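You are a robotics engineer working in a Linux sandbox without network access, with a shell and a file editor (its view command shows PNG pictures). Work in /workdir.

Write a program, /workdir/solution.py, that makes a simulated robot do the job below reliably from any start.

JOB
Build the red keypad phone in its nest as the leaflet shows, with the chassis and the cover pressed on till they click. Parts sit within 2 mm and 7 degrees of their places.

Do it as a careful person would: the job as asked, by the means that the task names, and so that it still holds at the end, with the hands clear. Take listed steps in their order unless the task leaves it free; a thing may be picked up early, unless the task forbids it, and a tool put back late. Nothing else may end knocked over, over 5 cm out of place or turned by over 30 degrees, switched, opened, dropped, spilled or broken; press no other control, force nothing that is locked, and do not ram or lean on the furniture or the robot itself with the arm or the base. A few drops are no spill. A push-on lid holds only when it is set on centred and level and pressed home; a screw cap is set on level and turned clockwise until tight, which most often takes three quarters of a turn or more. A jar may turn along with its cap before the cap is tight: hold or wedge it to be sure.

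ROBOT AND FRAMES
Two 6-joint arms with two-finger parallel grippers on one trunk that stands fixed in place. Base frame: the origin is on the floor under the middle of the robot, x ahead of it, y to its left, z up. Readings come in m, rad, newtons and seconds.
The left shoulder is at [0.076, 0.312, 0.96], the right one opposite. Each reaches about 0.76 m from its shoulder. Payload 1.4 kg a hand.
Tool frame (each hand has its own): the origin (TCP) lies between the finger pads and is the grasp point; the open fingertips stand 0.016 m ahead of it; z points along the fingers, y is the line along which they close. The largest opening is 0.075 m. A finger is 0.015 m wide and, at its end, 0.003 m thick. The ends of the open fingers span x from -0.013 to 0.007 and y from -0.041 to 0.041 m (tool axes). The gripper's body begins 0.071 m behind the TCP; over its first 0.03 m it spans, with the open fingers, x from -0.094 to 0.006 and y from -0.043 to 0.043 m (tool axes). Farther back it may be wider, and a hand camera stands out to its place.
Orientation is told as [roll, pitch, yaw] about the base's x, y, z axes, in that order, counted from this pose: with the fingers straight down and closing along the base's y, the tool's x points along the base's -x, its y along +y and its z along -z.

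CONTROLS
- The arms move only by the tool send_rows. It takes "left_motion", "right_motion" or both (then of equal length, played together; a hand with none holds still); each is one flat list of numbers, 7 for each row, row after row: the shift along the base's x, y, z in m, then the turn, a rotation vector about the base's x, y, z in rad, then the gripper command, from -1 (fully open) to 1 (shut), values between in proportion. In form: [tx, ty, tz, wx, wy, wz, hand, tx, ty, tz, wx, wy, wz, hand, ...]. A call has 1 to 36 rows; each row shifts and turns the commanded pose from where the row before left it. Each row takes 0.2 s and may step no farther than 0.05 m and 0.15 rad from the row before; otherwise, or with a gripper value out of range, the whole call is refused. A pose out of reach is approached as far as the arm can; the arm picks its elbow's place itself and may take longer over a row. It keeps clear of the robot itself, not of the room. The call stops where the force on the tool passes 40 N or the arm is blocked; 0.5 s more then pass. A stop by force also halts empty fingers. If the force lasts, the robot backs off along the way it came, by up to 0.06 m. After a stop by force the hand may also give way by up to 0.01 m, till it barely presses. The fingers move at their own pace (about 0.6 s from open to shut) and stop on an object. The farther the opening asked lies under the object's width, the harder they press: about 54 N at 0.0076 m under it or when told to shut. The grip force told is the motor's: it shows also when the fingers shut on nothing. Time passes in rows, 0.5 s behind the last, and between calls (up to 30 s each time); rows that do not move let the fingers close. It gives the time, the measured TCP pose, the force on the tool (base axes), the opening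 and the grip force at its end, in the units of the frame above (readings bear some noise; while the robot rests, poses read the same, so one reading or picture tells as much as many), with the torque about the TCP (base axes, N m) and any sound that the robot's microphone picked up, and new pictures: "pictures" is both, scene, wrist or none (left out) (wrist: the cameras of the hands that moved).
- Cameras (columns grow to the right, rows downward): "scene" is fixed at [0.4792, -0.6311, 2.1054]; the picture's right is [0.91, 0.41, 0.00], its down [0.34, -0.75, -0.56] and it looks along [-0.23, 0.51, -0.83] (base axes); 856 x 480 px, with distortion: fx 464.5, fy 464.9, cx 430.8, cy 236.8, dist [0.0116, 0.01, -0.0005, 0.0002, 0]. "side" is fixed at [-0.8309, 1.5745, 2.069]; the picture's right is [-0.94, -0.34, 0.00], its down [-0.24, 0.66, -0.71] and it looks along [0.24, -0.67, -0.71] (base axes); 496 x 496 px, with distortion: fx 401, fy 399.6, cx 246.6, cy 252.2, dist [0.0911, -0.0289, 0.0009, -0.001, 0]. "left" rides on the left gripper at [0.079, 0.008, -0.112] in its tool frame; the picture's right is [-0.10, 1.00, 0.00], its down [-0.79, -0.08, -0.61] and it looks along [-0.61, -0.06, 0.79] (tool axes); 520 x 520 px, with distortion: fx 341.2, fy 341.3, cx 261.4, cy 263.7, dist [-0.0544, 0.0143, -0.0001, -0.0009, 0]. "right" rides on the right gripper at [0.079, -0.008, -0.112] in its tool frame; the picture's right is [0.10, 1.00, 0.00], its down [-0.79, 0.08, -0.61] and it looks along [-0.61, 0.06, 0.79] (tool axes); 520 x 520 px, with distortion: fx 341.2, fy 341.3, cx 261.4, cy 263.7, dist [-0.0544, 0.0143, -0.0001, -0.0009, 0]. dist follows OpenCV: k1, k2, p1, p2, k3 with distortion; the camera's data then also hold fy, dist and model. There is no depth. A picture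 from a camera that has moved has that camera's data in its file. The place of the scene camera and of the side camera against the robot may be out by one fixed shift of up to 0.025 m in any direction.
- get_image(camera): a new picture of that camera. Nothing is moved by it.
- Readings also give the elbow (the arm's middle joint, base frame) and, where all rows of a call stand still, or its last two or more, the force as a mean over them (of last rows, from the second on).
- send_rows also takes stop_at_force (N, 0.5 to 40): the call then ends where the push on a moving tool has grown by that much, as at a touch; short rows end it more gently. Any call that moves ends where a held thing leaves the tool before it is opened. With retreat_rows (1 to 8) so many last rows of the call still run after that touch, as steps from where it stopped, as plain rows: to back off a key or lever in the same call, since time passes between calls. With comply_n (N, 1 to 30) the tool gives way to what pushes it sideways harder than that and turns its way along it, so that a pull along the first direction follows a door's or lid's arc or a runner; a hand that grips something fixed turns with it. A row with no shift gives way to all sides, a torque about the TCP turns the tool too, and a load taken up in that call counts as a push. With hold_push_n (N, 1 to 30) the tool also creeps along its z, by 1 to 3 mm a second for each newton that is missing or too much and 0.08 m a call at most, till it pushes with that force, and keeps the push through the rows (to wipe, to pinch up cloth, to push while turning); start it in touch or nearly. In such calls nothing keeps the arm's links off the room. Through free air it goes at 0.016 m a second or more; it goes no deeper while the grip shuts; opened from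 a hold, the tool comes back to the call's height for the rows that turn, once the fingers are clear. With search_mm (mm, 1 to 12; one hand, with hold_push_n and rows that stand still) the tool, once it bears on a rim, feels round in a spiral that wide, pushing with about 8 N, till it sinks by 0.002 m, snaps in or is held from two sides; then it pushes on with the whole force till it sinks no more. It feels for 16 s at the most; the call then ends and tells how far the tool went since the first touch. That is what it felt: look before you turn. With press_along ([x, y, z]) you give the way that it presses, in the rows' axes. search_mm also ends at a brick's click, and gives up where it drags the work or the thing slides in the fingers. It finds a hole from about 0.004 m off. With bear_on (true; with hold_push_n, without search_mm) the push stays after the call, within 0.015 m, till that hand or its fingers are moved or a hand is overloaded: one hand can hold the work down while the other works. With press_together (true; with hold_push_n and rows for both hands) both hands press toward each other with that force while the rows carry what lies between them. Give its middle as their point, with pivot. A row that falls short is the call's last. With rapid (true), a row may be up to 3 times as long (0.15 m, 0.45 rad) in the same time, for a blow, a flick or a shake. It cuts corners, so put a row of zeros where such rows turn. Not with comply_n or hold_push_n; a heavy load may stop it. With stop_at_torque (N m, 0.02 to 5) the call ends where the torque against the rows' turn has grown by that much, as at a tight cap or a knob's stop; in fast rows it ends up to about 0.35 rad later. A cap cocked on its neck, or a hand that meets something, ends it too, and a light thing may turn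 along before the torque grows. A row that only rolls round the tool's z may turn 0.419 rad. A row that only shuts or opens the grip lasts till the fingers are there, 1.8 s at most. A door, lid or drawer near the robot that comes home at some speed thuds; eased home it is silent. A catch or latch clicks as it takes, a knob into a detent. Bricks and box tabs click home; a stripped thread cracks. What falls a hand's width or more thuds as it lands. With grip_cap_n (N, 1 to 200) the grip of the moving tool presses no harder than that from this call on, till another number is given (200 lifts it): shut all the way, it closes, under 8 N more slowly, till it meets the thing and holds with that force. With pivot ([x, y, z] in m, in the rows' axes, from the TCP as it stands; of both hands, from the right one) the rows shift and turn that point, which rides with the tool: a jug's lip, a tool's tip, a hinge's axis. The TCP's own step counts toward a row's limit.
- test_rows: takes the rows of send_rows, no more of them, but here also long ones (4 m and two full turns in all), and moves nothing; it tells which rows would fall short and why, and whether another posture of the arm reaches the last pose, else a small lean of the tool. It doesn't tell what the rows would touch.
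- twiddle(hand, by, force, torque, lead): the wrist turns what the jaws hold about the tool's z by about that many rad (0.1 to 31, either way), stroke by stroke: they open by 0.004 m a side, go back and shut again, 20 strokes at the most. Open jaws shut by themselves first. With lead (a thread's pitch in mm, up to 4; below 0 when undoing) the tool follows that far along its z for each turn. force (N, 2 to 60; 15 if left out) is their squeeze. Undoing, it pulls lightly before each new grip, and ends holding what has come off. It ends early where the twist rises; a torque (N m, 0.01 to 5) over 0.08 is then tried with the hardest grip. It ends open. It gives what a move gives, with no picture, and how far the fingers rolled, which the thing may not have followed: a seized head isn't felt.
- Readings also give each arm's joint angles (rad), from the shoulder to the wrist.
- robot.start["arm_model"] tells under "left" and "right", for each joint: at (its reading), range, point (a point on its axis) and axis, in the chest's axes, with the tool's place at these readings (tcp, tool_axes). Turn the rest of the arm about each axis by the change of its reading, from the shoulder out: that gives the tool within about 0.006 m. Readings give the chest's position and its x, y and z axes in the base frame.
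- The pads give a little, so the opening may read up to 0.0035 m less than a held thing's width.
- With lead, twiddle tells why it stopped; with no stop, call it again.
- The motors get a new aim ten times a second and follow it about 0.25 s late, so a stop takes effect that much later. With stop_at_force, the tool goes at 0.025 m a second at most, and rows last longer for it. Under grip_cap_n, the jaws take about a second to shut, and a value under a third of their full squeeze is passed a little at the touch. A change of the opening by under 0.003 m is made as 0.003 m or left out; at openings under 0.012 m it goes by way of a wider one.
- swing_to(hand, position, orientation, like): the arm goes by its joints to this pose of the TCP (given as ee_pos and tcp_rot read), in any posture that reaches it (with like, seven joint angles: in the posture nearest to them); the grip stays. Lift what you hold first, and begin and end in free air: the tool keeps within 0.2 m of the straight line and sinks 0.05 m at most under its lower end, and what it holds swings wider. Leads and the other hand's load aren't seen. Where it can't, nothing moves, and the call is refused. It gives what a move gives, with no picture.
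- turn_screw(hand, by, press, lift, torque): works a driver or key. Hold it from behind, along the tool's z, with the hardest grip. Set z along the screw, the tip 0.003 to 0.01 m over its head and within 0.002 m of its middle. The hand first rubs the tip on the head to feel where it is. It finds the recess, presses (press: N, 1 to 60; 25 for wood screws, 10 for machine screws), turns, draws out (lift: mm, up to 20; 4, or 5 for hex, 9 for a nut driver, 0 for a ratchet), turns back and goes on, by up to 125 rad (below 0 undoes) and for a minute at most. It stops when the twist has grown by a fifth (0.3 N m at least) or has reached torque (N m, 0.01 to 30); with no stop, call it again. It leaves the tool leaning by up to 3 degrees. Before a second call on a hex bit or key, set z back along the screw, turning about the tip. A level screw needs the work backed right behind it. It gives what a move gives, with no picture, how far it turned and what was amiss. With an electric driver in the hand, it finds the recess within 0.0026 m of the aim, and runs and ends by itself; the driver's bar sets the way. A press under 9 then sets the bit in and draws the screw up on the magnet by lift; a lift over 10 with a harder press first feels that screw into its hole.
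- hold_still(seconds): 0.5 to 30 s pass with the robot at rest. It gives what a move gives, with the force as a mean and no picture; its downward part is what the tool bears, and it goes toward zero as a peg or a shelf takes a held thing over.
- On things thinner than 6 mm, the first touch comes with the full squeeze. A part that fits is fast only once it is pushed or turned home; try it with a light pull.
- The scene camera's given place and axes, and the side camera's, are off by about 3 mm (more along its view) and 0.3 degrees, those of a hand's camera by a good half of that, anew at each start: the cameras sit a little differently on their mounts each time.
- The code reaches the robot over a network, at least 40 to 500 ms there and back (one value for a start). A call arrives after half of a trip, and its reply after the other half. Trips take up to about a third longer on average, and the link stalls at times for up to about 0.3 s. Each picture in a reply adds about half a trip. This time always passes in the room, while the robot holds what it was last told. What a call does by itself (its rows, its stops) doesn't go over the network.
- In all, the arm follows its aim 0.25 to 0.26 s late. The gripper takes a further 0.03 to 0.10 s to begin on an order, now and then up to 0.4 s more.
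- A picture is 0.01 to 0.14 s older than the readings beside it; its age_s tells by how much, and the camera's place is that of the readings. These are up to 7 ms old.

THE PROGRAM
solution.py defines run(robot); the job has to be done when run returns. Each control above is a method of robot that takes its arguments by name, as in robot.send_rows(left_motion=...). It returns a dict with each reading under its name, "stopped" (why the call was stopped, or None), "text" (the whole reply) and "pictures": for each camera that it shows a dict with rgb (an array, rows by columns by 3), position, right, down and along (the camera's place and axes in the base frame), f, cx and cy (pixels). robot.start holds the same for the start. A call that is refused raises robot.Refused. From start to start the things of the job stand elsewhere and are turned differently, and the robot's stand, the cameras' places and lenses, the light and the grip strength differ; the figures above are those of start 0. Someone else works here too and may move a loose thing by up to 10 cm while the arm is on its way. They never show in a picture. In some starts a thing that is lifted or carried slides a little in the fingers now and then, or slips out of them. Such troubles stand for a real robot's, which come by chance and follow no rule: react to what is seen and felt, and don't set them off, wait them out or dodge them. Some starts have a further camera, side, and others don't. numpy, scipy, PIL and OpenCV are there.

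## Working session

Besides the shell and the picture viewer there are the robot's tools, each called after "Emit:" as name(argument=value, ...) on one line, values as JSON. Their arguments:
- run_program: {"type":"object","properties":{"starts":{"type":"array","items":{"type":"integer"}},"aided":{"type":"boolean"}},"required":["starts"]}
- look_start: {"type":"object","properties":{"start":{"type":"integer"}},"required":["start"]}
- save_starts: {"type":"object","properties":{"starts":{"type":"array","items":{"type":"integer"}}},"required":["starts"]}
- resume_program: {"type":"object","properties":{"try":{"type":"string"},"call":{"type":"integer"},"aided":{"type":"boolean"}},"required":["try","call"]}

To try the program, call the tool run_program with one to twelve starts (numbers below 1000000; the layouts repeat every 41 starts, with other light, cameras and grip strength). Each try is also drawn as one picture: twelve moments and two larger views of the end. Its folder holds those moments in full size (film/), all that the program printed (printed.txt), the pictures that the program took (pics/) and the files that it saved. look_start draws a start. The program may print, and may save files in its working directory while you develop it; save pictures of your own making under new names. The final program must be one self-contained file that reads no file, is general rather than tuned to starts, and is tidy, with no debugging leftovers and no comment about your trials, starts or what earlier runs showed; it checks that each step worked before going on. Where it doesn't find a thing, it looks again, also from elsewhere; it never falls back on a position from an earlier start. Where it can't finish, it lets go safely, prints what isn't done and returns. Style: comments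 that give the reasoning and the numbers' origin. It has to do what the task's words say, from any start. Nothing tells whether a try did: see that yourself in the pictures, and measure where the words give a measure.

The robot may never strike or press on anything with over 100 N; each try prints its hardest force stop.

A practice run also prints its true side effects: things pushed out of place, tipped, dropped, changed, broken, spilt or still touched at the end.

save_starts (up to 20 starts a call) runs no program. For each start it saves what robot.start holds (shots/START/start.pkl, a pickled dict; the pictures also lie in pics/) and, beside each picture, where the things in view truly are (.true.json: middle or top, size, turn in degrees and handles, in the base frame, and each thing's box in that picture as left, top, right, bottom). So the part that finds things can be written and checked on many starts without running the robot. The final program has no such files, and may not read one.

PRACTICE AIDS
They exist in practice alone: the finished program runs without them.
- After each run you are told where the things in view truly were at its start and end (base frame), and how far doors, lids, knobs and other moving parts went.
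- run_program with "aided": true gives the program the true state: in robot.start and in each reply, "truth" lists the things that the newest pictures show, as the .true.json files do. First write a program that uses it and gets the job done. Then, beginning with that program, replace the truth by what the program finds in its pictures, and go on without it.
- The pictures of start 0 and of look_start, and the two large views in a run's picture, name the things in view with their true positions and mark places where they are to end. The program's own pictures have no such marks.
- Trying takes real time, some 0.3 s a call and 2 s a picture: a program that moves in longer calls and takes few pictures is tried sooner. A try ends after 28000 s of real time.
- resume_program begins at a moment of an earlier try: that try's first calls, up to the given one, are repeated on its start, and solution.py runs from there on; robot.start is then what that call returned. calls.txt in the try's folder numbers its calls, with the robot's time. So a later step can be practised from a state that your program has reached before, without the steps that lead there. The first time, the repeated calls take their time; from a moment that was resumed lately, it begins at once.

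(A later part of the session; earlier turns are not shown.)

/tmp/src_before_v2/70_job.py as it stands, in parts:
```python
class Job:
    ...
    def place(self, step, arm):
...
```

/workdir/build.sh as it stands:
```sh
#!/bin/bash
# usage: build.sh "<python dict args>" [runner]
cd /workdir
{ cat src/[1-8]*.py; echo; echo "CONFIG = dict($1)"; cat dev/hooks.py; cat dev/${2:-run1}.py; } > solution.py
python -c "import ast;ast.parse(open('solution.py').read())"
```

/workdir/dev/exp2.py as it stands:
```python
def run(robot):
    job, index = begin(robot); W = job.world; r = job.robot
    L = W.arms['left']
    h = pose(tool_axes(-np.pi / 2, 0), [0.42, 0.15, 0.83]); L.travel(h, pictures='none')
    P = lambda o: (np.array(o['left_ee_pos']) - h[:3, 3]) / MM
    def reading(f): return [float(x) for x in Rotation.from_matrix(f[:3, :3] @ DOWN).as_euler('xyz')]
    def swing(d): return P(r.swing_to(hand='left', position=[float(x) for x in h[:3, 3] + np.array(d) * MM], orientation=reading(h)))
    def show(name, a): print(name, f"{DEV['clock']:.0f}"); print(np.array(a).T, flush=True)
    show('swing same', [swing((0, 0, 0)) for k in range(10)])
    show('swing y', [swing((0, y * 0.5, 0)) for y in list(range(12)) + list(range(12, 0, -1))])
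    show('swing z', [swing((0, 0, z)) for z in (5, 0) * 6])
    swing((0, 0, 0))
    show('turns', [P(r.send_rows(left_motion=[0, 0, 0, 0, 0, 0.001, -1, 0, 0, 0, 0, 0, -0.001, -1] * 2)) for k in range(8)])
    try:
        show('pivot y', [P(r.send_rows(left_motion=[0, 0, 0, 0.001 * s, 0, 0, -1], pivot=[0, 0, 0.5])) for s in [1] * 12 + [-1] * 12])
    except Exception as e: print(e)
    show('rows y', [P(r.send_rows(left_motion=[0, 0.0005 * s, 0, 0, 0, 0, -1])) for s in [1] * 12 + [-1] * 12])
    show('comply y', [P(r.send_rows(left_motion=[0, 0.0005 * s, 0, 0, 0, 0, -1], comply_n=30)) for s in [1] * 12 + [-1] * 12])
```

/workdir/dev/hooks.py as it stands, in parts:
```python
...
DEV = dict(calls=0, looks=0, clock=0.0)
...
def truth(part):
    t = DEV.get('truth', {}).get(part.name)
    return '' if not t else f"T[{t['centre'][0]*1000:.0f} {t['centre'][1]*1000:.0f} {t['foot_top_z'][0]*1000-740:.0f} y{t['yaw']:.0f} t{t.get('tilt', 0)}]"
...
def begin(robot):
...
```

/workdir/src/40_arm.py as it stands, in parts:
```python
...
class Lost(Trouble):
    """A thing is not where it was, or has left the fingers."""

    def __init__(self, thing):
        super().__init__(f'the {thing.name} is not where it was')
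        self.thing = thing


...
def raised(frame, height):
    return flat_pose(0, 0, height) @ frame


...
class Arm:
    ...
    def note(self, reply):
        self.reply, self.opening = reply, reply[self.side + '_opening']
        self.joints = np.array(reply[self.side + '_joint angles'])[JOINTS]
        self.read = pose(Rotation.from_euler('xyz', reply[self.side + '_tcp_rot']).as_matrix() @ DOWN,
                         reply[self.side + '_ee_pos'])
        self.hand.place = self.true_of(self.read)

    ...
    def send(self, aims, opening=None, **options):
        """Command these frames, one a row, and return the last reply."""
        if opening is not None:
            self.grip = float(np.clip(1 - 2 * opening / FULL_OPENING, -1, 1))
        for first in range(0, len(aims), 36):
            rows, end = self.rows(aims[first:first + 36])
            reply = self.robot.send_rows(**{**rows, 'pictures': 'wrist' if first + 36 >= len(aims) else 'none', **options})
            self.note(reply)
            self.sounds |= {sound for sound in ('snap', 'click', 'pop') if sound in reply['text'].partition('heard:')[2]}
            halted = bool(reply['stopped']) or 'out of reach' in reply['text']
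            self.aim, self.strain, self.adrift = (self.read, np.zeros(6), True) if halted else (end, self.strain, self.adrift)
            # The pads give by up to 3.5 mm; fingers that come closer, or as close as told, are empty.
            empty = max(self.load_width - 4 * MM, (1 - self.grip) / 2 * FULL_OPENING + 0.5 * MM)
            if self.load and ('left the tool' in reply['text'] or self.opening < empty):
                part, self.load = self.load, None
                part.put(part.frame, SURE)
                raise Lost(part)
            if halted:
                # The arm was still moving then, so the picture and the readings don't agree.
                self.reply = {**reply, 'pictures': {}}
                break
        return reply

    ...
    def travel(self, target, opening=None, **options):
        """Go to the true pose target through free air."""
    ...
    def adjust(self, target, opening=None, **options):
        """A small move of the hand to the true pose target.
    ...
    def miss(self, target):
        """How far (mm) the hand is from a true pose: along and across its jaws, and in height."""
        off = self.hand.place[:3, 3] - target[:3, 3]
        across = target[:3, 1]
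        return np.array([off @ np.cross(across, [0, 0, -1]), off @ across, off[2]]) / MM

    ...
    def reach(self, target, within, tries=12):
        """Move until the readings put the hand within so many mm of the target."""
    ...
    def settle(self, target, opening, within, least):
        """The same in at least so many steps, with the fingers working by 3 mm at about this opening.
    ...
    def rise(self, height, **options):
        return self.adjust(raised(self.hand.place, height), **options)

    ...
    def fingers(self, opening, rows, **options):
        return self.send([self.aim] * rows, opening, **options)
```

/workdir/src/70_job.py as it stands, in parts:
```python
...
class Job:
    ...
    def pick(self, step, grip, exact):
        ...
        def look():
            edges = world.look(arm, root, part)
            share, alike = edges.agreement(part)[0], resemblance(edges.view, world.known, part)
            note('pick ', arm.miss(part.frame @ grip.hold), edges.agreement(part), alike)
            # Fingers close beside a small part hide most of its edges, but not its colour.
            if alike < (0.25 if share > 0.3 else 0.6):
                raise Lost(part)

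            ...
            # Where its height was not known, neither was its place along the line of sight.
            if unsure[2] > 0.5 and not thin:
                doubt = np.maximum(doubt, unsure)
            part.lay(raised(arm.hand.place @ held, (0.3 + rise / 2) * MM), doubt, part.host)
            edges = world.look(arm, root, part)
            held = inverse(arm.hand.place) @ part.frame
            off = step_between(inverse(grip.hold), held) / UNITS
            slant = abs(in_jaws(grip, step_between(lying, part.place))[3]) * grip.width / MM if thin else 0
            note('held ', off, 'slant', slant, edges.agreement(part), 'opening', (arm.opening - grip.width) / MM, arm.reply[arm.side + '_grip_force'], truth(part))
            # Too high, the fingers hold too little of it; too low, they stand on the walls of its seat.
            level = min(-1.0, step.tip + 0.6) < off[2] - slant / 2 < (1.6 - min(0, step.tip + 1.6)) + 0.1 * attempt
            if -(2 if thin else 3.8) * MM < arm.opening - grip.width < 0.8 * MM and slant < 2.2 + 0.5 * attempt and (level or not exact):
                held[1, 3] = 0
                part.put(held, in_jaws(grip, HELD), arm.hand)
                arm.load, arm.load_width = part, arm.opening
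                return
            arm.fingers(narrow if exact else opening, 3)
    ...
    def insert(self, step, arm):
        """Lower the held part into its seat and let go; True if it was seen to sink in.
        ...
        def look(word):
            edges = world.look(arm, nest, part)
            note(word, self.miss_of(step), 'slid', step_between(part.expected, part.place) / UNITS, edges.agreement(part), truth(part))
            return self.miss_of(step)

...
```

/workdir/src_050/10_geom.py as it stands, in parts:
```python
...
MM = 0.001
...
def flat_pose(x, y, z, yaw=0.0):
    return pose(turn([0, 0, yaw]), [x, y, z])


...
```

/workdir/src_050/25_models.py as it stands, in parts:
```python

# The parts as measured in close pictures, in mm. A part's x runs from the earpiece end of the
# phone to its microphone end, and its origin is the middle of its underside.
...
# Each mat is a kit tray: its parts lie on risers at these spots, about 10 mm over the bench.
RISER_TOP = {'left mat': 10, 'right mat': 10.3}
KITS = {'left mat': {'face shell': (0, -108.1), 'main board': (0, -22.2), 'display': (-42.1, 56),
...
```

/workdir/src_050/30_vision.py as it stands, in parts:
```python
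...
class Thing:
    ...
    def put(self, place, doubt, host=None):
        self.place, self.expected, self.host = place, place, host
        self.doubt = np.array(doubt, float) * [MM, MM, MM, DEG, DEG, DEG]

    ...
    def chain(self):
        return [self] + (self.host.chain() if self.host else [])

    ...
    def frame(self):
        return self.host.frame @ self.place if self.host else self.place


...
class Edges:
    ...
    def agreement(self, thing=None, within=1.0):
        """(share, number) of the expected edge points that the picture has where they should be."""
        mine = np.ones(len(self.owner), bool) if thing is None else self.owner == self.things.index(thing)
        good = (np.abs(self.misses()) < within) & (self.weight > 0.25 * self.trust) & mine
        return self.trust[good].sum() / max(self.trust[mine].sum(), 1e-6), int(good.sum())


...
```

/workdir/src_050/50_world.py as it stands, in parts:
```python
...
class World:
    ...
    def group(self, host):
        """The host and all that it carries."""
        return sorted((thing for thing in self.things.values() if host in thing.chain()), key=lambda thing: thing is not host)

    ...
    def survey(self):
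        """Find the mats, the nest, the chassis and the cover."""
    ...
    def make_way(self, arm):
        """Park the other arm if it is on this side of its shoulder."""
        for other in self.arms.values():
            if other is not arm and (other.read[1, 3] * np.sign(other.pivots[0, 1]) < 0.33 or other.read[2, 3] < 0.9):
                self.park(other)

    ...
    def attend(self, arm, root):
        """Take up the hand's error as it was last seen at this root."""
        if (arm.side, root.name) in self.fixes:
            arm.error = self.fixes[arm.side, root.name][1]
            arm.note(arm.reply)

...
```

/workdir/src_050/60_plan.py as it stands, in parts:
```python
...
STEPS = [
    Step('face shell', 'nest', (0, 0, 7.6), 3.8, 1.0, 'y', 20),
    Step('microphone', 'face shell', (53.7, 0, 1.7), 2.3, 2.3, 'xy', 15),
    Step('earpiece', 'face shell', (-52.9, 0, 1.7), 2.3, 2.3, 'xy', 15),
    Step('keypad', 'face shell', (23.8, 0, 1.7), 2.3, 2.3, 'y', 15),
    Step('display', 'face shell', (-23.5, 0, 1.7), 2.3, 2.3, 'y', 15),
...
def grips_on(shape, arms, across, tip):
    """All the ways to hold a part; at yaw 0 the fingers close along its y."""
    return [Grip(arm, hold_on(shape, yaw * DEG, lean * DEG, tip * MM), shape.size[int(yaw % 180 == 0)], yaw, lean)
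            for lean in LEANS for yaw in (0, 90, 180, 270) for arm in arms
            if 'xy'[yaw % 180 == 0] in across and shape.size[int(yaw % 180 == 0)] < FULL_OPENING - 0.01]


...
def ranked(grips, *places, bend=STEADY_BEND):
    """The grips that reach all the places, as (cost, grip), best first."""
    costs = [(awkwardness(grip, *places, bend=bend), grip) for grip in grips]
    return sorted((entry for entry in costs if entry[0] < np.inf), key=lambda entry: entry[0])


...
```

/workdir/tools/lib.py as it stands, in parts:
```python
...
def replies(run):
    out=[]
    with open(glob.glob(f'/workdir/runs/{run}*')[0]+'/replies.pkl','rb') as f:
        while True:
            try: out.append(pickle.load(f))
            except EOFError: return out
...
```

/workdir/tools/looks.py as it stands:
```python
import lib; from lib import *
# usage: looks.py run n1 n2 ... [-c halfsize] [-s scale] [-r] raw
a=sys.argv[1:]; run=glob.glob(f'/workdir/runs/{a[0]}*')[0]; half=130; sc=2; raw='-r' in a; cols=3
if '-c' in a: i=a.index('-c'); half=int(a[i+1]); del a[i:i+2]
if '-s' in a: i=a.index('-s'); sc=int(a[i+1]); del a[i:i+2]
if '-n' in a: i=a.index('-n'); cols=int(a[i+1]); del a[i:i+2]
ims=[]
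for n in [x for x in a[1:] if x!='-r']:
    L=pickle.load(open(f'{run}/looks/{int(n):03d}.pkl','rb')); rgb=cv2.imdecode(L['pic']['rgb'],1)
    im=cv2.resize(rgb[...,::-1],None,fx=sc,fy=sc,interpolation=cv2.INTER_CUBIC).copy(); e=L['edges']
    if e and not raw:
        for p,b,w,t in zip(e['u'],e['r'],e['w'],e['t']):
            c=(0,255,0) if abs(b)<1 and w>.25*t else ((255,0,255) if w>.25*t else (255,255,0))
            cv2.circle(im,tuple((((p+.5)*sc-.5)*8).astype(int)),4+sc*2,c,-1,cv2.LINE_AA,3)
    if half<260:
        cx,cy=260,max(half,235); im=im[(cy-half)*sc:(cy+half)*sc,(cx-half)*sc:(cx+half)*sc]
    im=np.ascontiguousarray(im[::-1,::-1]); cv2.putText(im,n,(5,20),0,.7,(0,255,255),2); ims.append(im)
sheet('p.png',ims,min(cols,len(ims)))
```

```bash
cd /workdir && for d in runs/0[3-5]*_start*; do [ -f $d/log.txt ] || continue; grep -A1 'left the tool' $d/log.txt | grep -E 'TROUBLE' | sed -E "s|^|${d#runs/} |; s/is not where it was//; s/TROUBLE the //" | cut -c1-110; done; python - <<'E'
import sys; sys.path.insert(0,'tools')
from lib import *
for n,name,kw,o in replies('050_start160'):
    if 144<=n<=168:
        T={t['name']:t for t in o.get('truth') or []}
        t=T.get('earpiece')
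        print(n, np.round(np.array(o['left_ee_pos'])*1000,1), round(o['left_opening']*1000,1), t and (np.round(np.array(t['centre'])*1000), t.get('tilt')))
E
```

```text
040_start102 [20|10|93] face shell  T[234 137 10 y-97 t0]
040_start89 [1003|225|1965] test card  T[435 12 27 y-88 t8]
040_start90 [312|82|584] main board  T[371 74 10 y-78 t0]
040_start98 [235|55|426] keypad  T[447 60 12 y-91 t0]
048_start129 [211|61|415] display  T[391 -69 12 y-90 t0]
048_start133 [207|51|383] display  T[520 235 3 y-98 t13]
050_start149 [155|43|330] keypad  T[438 37 30 y-90 t1]
050_start149 [220|65|492] main board  T[473 93 2 y-82 t15]
050_start149 [276|82|618] chassis  T[457 35 8 y-109 t10]
050_start149 [974|221|2028] battery cover  T[356 79 0 y-32 t10]
050_start151 [889|190|1810] test card  T[584 -295 10 y-101 t0]
050_start154 [678|164|1274] test card  T[431 98 19 y-90 t21]
144 [561.8 205.2 767.9] 27.9 (array([563., 208., 752.]), 0)
145 [561.2 205.3 766.5] 25.1 (array([563., 208., 752.]), 0)
146 [561.2 205.3 766.5] 25.1 (array([563., 208., 752.]), 0)
147 [562.4 204.7 770.5] 17.3 (array([563., 208., 757.]), 1)
148 [562.5 204.8 770.6] 25.3 (array([563., 208., 752.]), 0)
149 [565.2 204.9 770.2] 25.3 (array([563., 208., 752.]), 0)
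150 [565.3 205.3 770.4] 25.3 (array([563., 208., 752.]), 0)
151 [562.6 206.8 767. ] 25.3 (array([563., 208., 752.]), 0)
152 [562.  204.8 766.8] 28.1 (array([563., 208., 752.]), 0)
153 [562.3 205.5 767.7] 25.3 (array([563., 208., 752.]), 0)
154 [563.4 205.4 767.6] 28.1 (array([563., 208., 752.]), 0)
155 [562.8 205.4 766.3] 25.3 (array([563., 208., 752.]), 0)
156 [561.9 205.  764.9] 28.1 (array([563., 208., 752.]), 0)
157 [561.7 205.6 765.9] 25.3 (array([563., 208., 752.]), 0)
158 [562.2 205.3 765.9] 28.1 (array([563., 208., 752.]), 0)
159 [562.2 205.8 766.3] 25.3 (array([563., 208., 752.]), 0)
160 [562.2 205.4 766.6] 28.1 (array([563., 208., 752.]), 0)
161 [562.2 205.  766.5] 25.3 (array([563., 208., 752.]), 0)
162 [562.2 205.7 765.8] 28.1 (array([563., 208., 752.]), 0)
163 [561.5 206.  766.5] 25.3 (array([563., 208., 752.]), 0)
164 [565.1 205.8 772.9] 28.1 (array([563., 208., 752.]), 0)
165 [562.  205.6 767.5] 25.3 (array([563., 208., 752.]), 0)
166 [562.4 206.1 767.9] 25.3 (array([563., 208., 752.]), 0)
167 [563.4 206.5 770.7] 0.0 (array([571., 207., 752.]), 2)
168 [563.7 206.1 770.8] 25.1 (array([572., 207., 751.]), 42)
```

```bash
cd /workdir && python tools/looks.py 050_start160 38 39 40 41 42 43 -c 80 -s 3
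```

```text
(no output)
```

View /workdir/view/p.png

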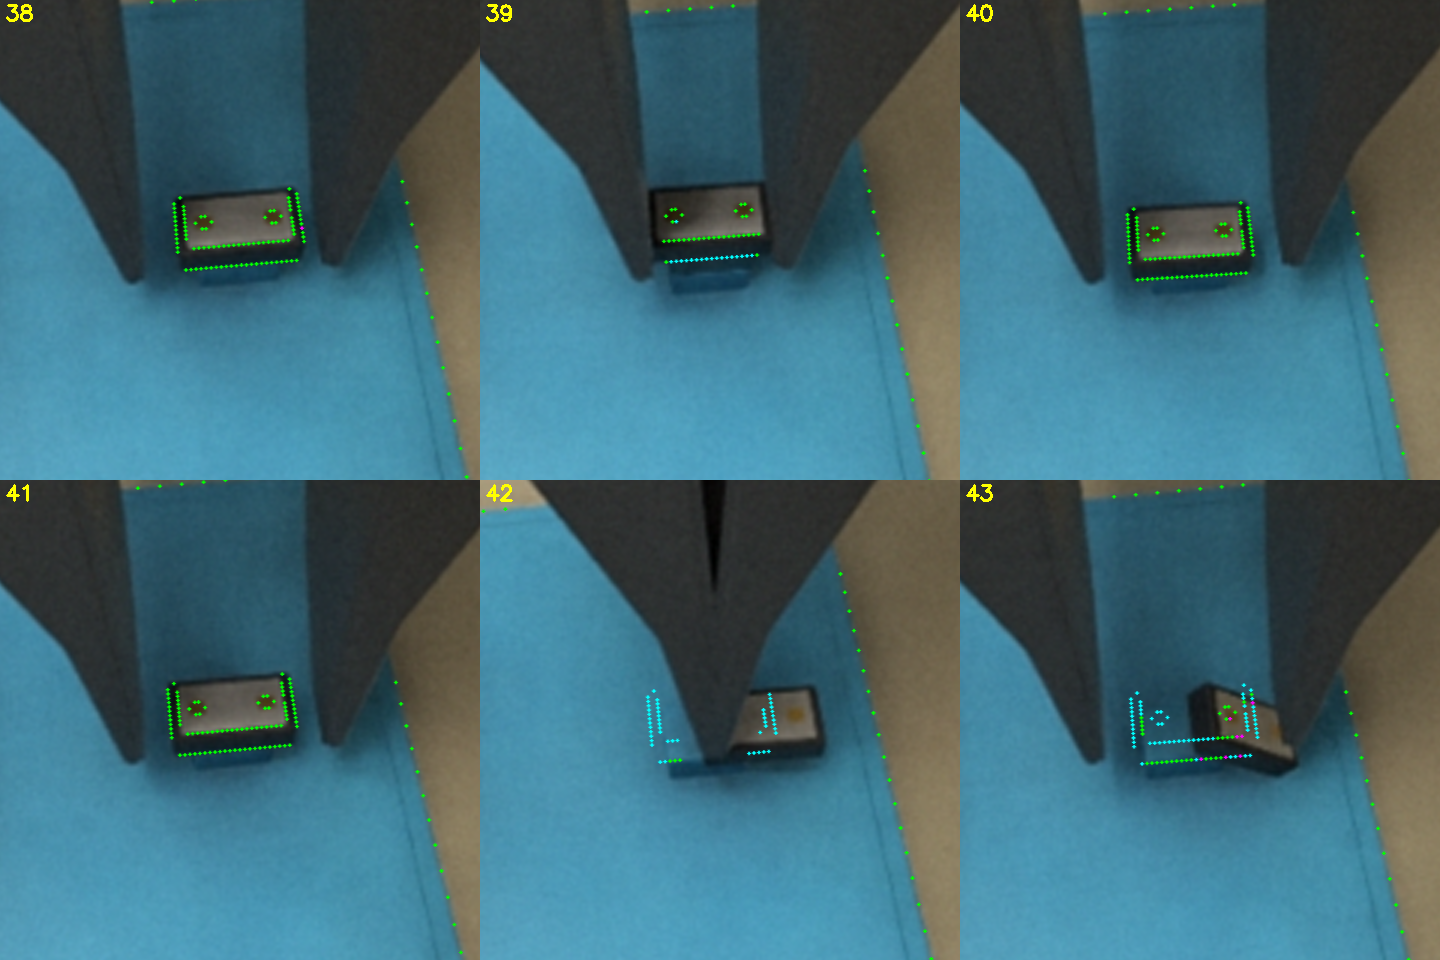

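```bash
cd /workdir && cat > tools/rise.py <<'E'
import sys; sys.path.insert(0,'tools')
from lib import *
import re
out=[]
for d in sorted(glob.glob('/workdir/runs/050_start*')+glob.glob('/workdir/runs/048_start*')):
    run=d.split('/')[-1]; R=replies(run); log=open(d+'/log.txt').read()
    aim={'left':np.zeros(3),'right':np.zeros(3)}; hist={'left':[],'right':[]}
    held={int(m.group(1)):m.group(0) for m in re.finditer(r'\[(\d+)\|\d+\|\d+\] held .*',log)}
    for n,name,kw,o in R:
        if name!='send_rows': continue
        for s in aim:
            if s+'_motion' in kw:
                rows=np.array(kw[s+'_motion']).reshape(-1,7); aim[s]=aim[s]+rows[:,:3].sum(0)
                hist[s].append((np.array(o[s+'_ee_pos'])*1000,aim[s]*1000,o[s+'_opening']*1000,o[s+'_joint angles'][3]))
                if n in held:
                    h=hist[s]; rise=h[-1][0][2]-h[-2][0][2]
                    lag=[x[0][2]-x[1][2] for x in h[-8:]]
                    shook=abs(h[-2][2]-h[-3][2])>2
                    if shook: out.append((rise,run,n,h[-1][3],np.array(lag)-lag[-1],np.array([x[0][2] for x in h[-8:]])-h[-1][0][2],held[n][:70]))
r=np.array([o[0] for o in out]); print(len(r),np.percentile(r,[1,5,25,50,75,95,99]))
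b=np.array([o[3] for o in out])
for lo,hi in ((0,.8),(.8,1),(1,1.3),(1.3,1.7),(1.7,3)):
    m=(b>=lo)&(b<hi); print(lo,hi,m.sum(),r[m].mean(),r[m].std(),(np.abs(r[m])>1.5).mean())
for o in sorted(out,key=lambda o:-abs(o[0]))[:16]: print(f'{o[0]:.1f}',o[1],o[2],o[3],np.round(o[4],1),o[6][14:])
E
python tools/rise.py
```

```text
1 [-0.2 -0.2 -0.2 -0.2 -0.2 -0.2 -0.2]
0 0.8 0 nan nan nan
0.8 1 1 -0.1999999999999318 0.0 0.0
1 1.3 0 nan nan nan
1.3 1.7 0 nan nan nan
1.7 3 0 nan nan nan
-0.2 050_start156 696 0.96 [ 0.2 -2.8 -1.4 -0.7 -0.6 -0.5  0.2  0. ]  held  [ 1.1 -0.2  0.2 -0.2  1.5  1.0] slant 0.36 (0.18 /workdir/tools/rise.py:23: RuntimeWarning: Mean of empty slice.
  m=(b>=lo)&(b<hi); print(lo,hi,m.sum(),r[m].mean(),r[m].std(),(np.abs(r[m])>1.5).mean())
numpy/_core/_methods.py:144: RuntimeWarning: invalid value encountered in scalar divide
  ret = ret.dtype.type(ret / rcount)
numpy/_core/_methods.py:222: RuntimeWarning: Degrees of freedom <= 0 for slice
  ret = _var(a, axis=axis, dtype=dtype, out=out, ddof=ddof,
numpy/_core/_methods.py:180: RuntimeWarning: invalid value encountered in divide
  arrmean = um.true_divide(arrmean, div, out=arrmean,
numpy/_core/_methods.py:214: RuntimeWarning: invalid value encountered in scalar divide
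  ret = ret.dtype.type(ret / rcount)
```

```bash
cd /workdir && sed -i 's/shook=abs(h\[-2\]\[2\]-h\[-3\]\[2\])>2/shook=abs(h[-4][2]-h[-3][2])>2/' tools/rise.py && python tools/rise.py 2>&1 | cut -c1-190
```

```text
378 [-1.82 -0.7  -0.1   0.1   0.6   2.12  3.  ]
0 0.8 2 -0.3499999999999659 0.7499999999999432 0.0
0.8 1 35 0.8085714285714403 1.6317162618493655 0.42857142857142855
1 1.3 74 0.3324324324324512 0.9684353650324021 0.1891891891891892
1.3 1.7 128 0.2976562499999984 0.8591842828147778 0.1171875
1.7 3 139 0.25179856115107585 0.4365252789182115 0.007194244604316547
4.1 050_start149 101 0.946 [-1.8 -3.9 -4.2 -4.1 -4.7 -4.1 -4.1  0. ] eld  [ 0.4 -0.5 -3.2  0.1  0.0 -0.2] slant 0 (0.98 51) o
4.0 050_start160 147 0.948 [-5.  -4.3 -4.6 -2.9 -2.9 -4.  -4.   0. ] eld  [-1.2 -0.1  1.7 -0.2  0.0 -0.3] slant 0 (0.8 33) op
3.3 050_start156 138 0.995 [-0.5 -2.8 -3.2 -3.9 -4.5 -3.3 -3.3  0. ] eld  [-0.4 -1.7 -3.6 -0.2 -0.2  0.1] slant 0 (1 55) open
3.0 048_start140 96 1.052 [-2.8 -2.9 -4.3 -5.  -4.  -3.6 -3.   0. ] ld  [-0.9  0.6 -3.6  0.4 -0.1 -1.4] slant 0 (0.53 3) ope
3.0 050_start154 321 1.145 [ 0.  -2.9 -2.9 -4.  -4.1 -3.  -3.   0. ] eld  [-0.2  0.2 -1.5 -0.2 -0.4  0.1] slant 0 (1 83) open
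2.9 050_start151 943 0.934 [ 0.6 -1.3 -2.7 -3.4 -3.4 -2.9 -2.9  0. ]  held  [-1.2 -0.1 -2.0 -0.2  0.4  0.0] slant 0 (0.86 48)
2.8 050_start156 124 0.997 [-2.5 -1.5 -1.4 -2.4 -3.4 -2.9 -2.8  0. ] eld  [ 0.0 -1.3 -1.3 -0.2 -0.0  0.1] slant 0 (1 50) open
2.8 050_start160 167 0.908 [-4.6 -5.  -6.1 -6.  -0.  -3.2 -2.8  0. ] eld  [-0.3  0.2 -2.5  0.1  0.2  0.8] slant 0 (0.027 3) o
2.8 050_start151 555 0.836 [ 0.  -1.3 -3.1 -2.8 -3.4 -2.5 -2.8  0. ]  held  [ 0.1  0.3 -1.8  0.0 -0.0 -0.1] slant 0 (0.72 40)
2.7 050_start150 802 0.93 [-2.1 -3.2 -3.7 -3.8 -3.  -2.7 -2.7  0. ]  held  [-0.5 -0.1 -0.5  0.0 -0.0 -0.3] slant 0 (0.65 31)
2.6 048_start138 563 1.567 [ 0.  -0.2 -1.9 -2.8 -2.4 -2.6 -2.6  0. ]  held  [-0.7 -0.6 -0.9 -0.0  0.1 -0.2] slant 0 (0.83 78)
2.6 048_start142 881 1.358 [-2.1 -1.8 -2.1 -2.6 -2.8 -2.6 -2.6  0. ]  held  [ 0.3 -0.2 -1.0 -0.6  0.1  0.3] slant 0 (0.9 89) 
2.6 050_start157 428 1.365 [-0.5 -2.  -2.5 -2.7 -3.2 -2.7 -2.6  0. ] held  [ 0.1  0.4 -1.1  0.0  0.0 -0.2] slant 0 (0.55 25) 
2.5 050_start155 304 1.382 [-2.  -2.7 -3.2 -3.1 -3.3 -2.7 -2.5  0. ] eld  [ 2.0 -0.1 -1.7 -0.4  0.3 -0.9] slant 0 (0.93 79) o
-2.4 050_start149 176 1.499 [-0.7  0.1  1.6  1.9  2.3  2.4  2.4  0. ] eld  [ 0.5  0.0  1.8  0.0 -0.1 -0.2] slant 0 (1 109) ope
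2.4 050_start151 959 0.918 [ 1.4 -3.1 -2.4 -2.8 -3.8 -2.3 -2.4  0. ]  held  [ 1.0 -0.2 -2.5 -0.3  0.2  0.2] slant 0 (0.8 46) 
```

```bash
cd /workdir && ls -lt dev | head -40; grep -l 'grip_cap_n' dev/*.py; grep -h -o 'grip_cap_n=[a-z0-9_.]*' dev/*.py | sort | uniq -c
```

```text
total 88
-rw-r--r-- 1 agent agent 1453 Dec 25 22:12 stir.py
-rw-r--r-- 1 agent agent 4623 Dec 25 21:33 hooks.py
-rw-r--r-- 1 agent agent 1193 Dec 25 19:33 exp16.py
-rw-r--r-- 1 agent agent 1031 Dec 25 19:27 exp15.py
-rw-r--r-- 1 agent agent 2288 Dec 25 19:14 exp14.py
-rw-r--r-- 1 agent agent 1188 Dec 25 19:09 exp13.py
-rw-r--r-- 1 agent agent  452 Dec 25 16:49 run1.py
-rw-r--r-- 1 agent agent  940 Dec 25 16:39 exp12.py
-rw-r--r-- 1 agent agent  686 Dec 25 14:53 exp11.py
-rw-r--r-- 1 agent agent 1302 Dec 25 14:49 exp10.py
-rw-r--r-- 1 agent agent 1388 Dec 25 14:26 exp9.py
-rw-r--r-- 1 agent agent 2337 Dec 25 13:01 exp8.py
-rw-r--r-- 1 agent agent 2295 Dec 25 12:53 exp7.py
-rw-r--r-- 1 agent agent 1195 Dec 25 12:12 exp6.py
-rw-r--r-- 1 agent agent 1774 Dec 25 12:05 exp5.py
-rw-r--r-- 1 agent agent 1241 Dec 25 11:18 exp4.py
-rw-r--r-- 1 agent agent 1352 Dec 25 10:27 exp3.py
-rw-r--r-- 1 agent agent 1362 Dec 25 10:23 exp2.py
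-rw-r--r-- 1 agent agent 2835 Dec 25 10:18 exp1.py
-rw-r--r-- 1 agent agent 1540 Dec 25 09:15 photo2.py
-rw-r--r-- 1 agent agent  808 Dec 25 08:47 photo.py
dev/exp10.py
dev/exp12.py
dev/exp14.py
dev/exp5.py
dev/exp8.py
      1 grip_cap_n=10
      2 grip_cap_n=15
      3 grip_cap_n=20
      1 grip_cap_n=200
      1 grip_cap_n=5
```

```bash
cd /workdir && cat dev/exp14.py dev/exp15.py dev/exp16.py; grep -n 'grip_cap_n=5' dev/*.py; ls runs | sed 's/_.*//' | uniq -c | tail -22 | tr '\n' ' '
```

```text
def run(robot):
    job, index = begin(robot)
    W = job.world
    try:
        W.survey()
        part = max((W['chassis'], W['battery cover']), key=lambda p: abs(p.frame[0,3] - 0.38))
        arm = W.arms['right']; W.make_way(arm)
        for depth, opening in ((0.012, 0.0), (0.024, 0.0), (0.018, 0.03)):
            top = apply(part.frame, [0, 0, part.shape.size[2] - 0.001])
            far = top[0] > 0.4
            heading = np.arctan2(*(top[:2] - arm.pivots[0, :2])[::-1]) if far else 0
            way = -np.array([np.cos(heading), np.sin(heading), 0]) if far else np.array([1., 0, 0])
            for lean in ((0, 10, 20, 30, 35, 40, 45) if far else (-20, -10, 0)):
                axes = tool_axes(heading, lean * DEG); spot = pose(axes, top - fingertip(axes))
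                if min(arm.room(spot, 0.45), arm.room(raised(spot, 0.05), 0.3)) > 0.03: break
            note('drag', part.name, 'lean', lean, depth, opening, arm.room(spot, 0.45), truth(part))
            arm.travel(raised(spot, 0.03), opening, grip_cap_n=20)
            arm.fingers(opening, 4)
            W.look(arm, part.chain()[-1], part)
            top = apply(part.frame, [0, 0, part.shape.size[2] - 0.001]); spot = pose(axes, top - fingertip(axes))
            arm.reach(raised(spot, 0.005), (2, 2, 2))
            arm.adjust(raised(spot, -0.002))
            note('touch', arm.miss(spot), np.array(arm.reply['right_force']), truth(part))
            arm.send(line(arm.aim, raised(arm.aim, -depth), 0.006) * 1)
            note('press', arm.miss(spot), np.array(arm.reply['right_force']), truth(part))
            p0 = arm.read[:3, 3]
            arm.send(line(arm.aim, flat_pose(*way * 0.035) @ arm.aim, 0.004) + [flat_pose(*way * 0.035) @ arm.aim])
            note('moved', (arm.read[:3, 3] - p0) / MM, np.array(arm.reply['right_force']), truth(part))
            moved = (arm.read[:3, 3] - p0) * [1, 1, 0]
            arm.relax(); arm.rise(0.03)
            arm.fingers(0.075, 3)
            note('after', truth(part))
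            part.put(flat_pose(*moved / 2) @ part.place, FALLEN, part.host)
            W.refind(arm, part)
            note('found', part.frame[:3, 3] / MM, yaw_of(part.frame) / DEG, truth(part))
    except Exception: print(''.join(traceback.format_exc().splitlines(True)[-5:]))
def run(robot):
    job, index = begin(robot)
    W = job.world; arm = W.arms['right']
    W.park(W.arms['left'])
    arm.travel(pose(tool_axes(0), [0.3, -0.2, 0.85]), 0.0, pictures='none')
    def ok(frame):
        end = arm.solve(frame)
        if end is None: return False
        aims = [arm.forward(arm.joints + (end - arm.joints) * s)[0] for s in (1/3, 2/3, 1)]
        return 'body' not in robot.test_rows(**arm.rows(aims)[0])['text']
    for y in (-0.04, -0.12, -0.25, -0.32, -0.36):
        out = []
        for yaw, lean in ((0, -10), (0, -20), (0, -30), (0, -40), (15, -30), (-15, -30)):
            axes = tool_axes(yaw * DEG, lean * DEG)
            fr = lambda x, z=0.744: pose(axes, [x, y, z] - fingertip(axes))
            lo, hi = 0.10, 0.228
            for _ in range(5):
                m = (lo + hi) / 2
                if ok(fr(m)): hi = m
                else: lo = m
            out.append(f'{yaw}/{lean}: {hi*1000:.0f} r{arm.room(fr(hi)):.2f} up{int(ok(fr(hi, 0.78)))}')
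        print(y, ' | '.join(out))
def run(robot):
    job, index = begin(robot)
    W = job.world
    try:
        W.survey()
        checkpoint(W, 0)
        W['face shell'].put(flat_pose(0, 0, 0.0076), SURE, W['nest'])
        for step in (STEPS[6], STEPS[14]):
            part = W[step.part]
            seat = W['nest'].frame @ flat_pose(0, 0, 0.0126 if step.part == 'chassis' else 0.021)
            swung_any = False
            for k in range(4):
                t0 = time.time()
                grip, stage = plan(W, step, seat, [])
                note('plan', step.part, part.frame[:2, 3] / MM, yaw_of(part.frame) / DEG, grip and name_of(grip), None if stage is None else stage[:2, 3] / MM, time.time() - t0)
                if grip is not None: break
                swung_any = True
                job.swing(part)
            print(step.part, 'swings', k, grip and name_of(grip))
            if swung_any and grip:
                job.arm, job.grip = grip.arm, grip
                job.pick(step, grip, exact=stage is None)
                job.unload(grip.arm)
                note('unloaded', truth(part))
        job.withdraw()
    except Exception: print(''.join(traceback.format_exc().splitlines(True)[-5:]))
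dev/exp8.py:23:            if method == 'B': arm.relax(6, 0, grip_cap_n=5)
      3 029       1 030       2 031       1 032       1 033       1 034       1 035       1 036       1 037       6 038       1 039      12 040       3 041       1 042       4 043       1 044       9 045       8 046       4 047      12 048       1 049      12 050 
```

```bash
cd /workdir && cat > dev/exp17.py <<'E'
def run(robot):
    job, index = begin(robot)
    W = job.world
    W.survey()
    seed = int(abs(W['left mat'].frame[0, 3]) * 1e5) % 12
    def trial(step, grip, methods, lift):
        arm, part = grip.arm, W[step.part]; root = part.chain()[-1]
        W.make_way(arm); W.attend(arm, root)
        arm.travel(raised(part.frame @ grip.hold, 0.025), grip.width + 0.012); W.look(arm, root, part)
        arm.adjust(raised(part.frame @ grip.hold, part.shape.high[0, 2] + 0.002)); W.look(arm, root, part)
        narrow = grip.width + 7 * MM
        for cap, short in methods:
            goal = lambda: raised(part.frame @ grip.hold, 0 if lift else -0.002)
            arm.reach(goal(), (2, 1.2, 2))
            for least in (4, 2):
                arm.settle(goal(), narrow, (1.2, 1.0, 0.7), least); e = W.look(arm, root, part)
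                if (np.abs(arm.miss(goal())) < (2.2, 2, 1.3)).all(): break
            if e.agreement(part)[0] < 0.5: note('gone', truth(part)); return
            z, lying, t0, m = arm.hand.place[2, 3], part.place, DEV['clock'], arm.miss(goal())
            arm.fingers(grip.width - short * MM if short else 0, 6, grip_cap_n=cap)
            out = [part.name[:4], grip.yaw, grip.lean, 'cap', cap, short, 'bend', arm.joints[2], m, 'rise', (arm.hand.place[2, 3] - z) / MM, 'open', (arm.opening - grip.width) / MM, arm.reply[arm.side + '_grip_force'], 'dt', DEV['clock'] - t0, truth(part)]
            if lift:
                here = arm.hand.place
                arm.adjust(raised(here, 0.006), pictures='none')
                arm.send([flat_pose(0.006 * np.cos(a), 0.006 * np.sin(a), 0) @ arm.aim for a in np.arange(12) * 1.05] + [arm.aim])
                out += [truth(part), (arm.opening - grip.width) / MM]
                arm.reach(here, (1, 1, 1), 5)
            else:
                z = arm.hand.place[2, 3]; arm.fingers(grip.width - short * MM if short else 0, 2, grip_cap_n=15)
                out += ['then', (arm.hand.place[2, 3] - z) / MM, (arm.opening - grip.width) / MM, arm.reply[arm.side + '_grip_force']]
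            note('X', *out)
            arm.fingers(narrow, 3)
            part.put(lying, (1, 1, 0.1, 0.1, 0.1, 3), part.host); W.look(arm, root, part)
        arm.rise(0.02, pictures='none')
    def rot(l, k): return l[k % len(l):] + l[:k % len(l)]
    for number, yaws, methods, lift in ((2, (0, 180), [(15, 0), (5, 0), (15, 3)] * 2, False), (12, (0, 180), [(14, 3), (5, 3), (2.5, 3), (5, 0)], True), (12, (90, 270), [(14, 3), (5, 3), (2.5, 3)], True)):
        try:
            step = STEPS[number]; part = W[step.part]
            grips = [g for _, g in ranked(grips_on(part.shape, W.arms.values(), 'xy', step.tip), part.frame) if g.yaw in yaws]
            if grips: trial(step, grips[0], rot(methods, seed), lift)
        except Exception: note(''.join(traceback.format_exc().splitlines(True)[-2:]))
E
./build.sh "most=700" exp17
```

```text
(no output)
```

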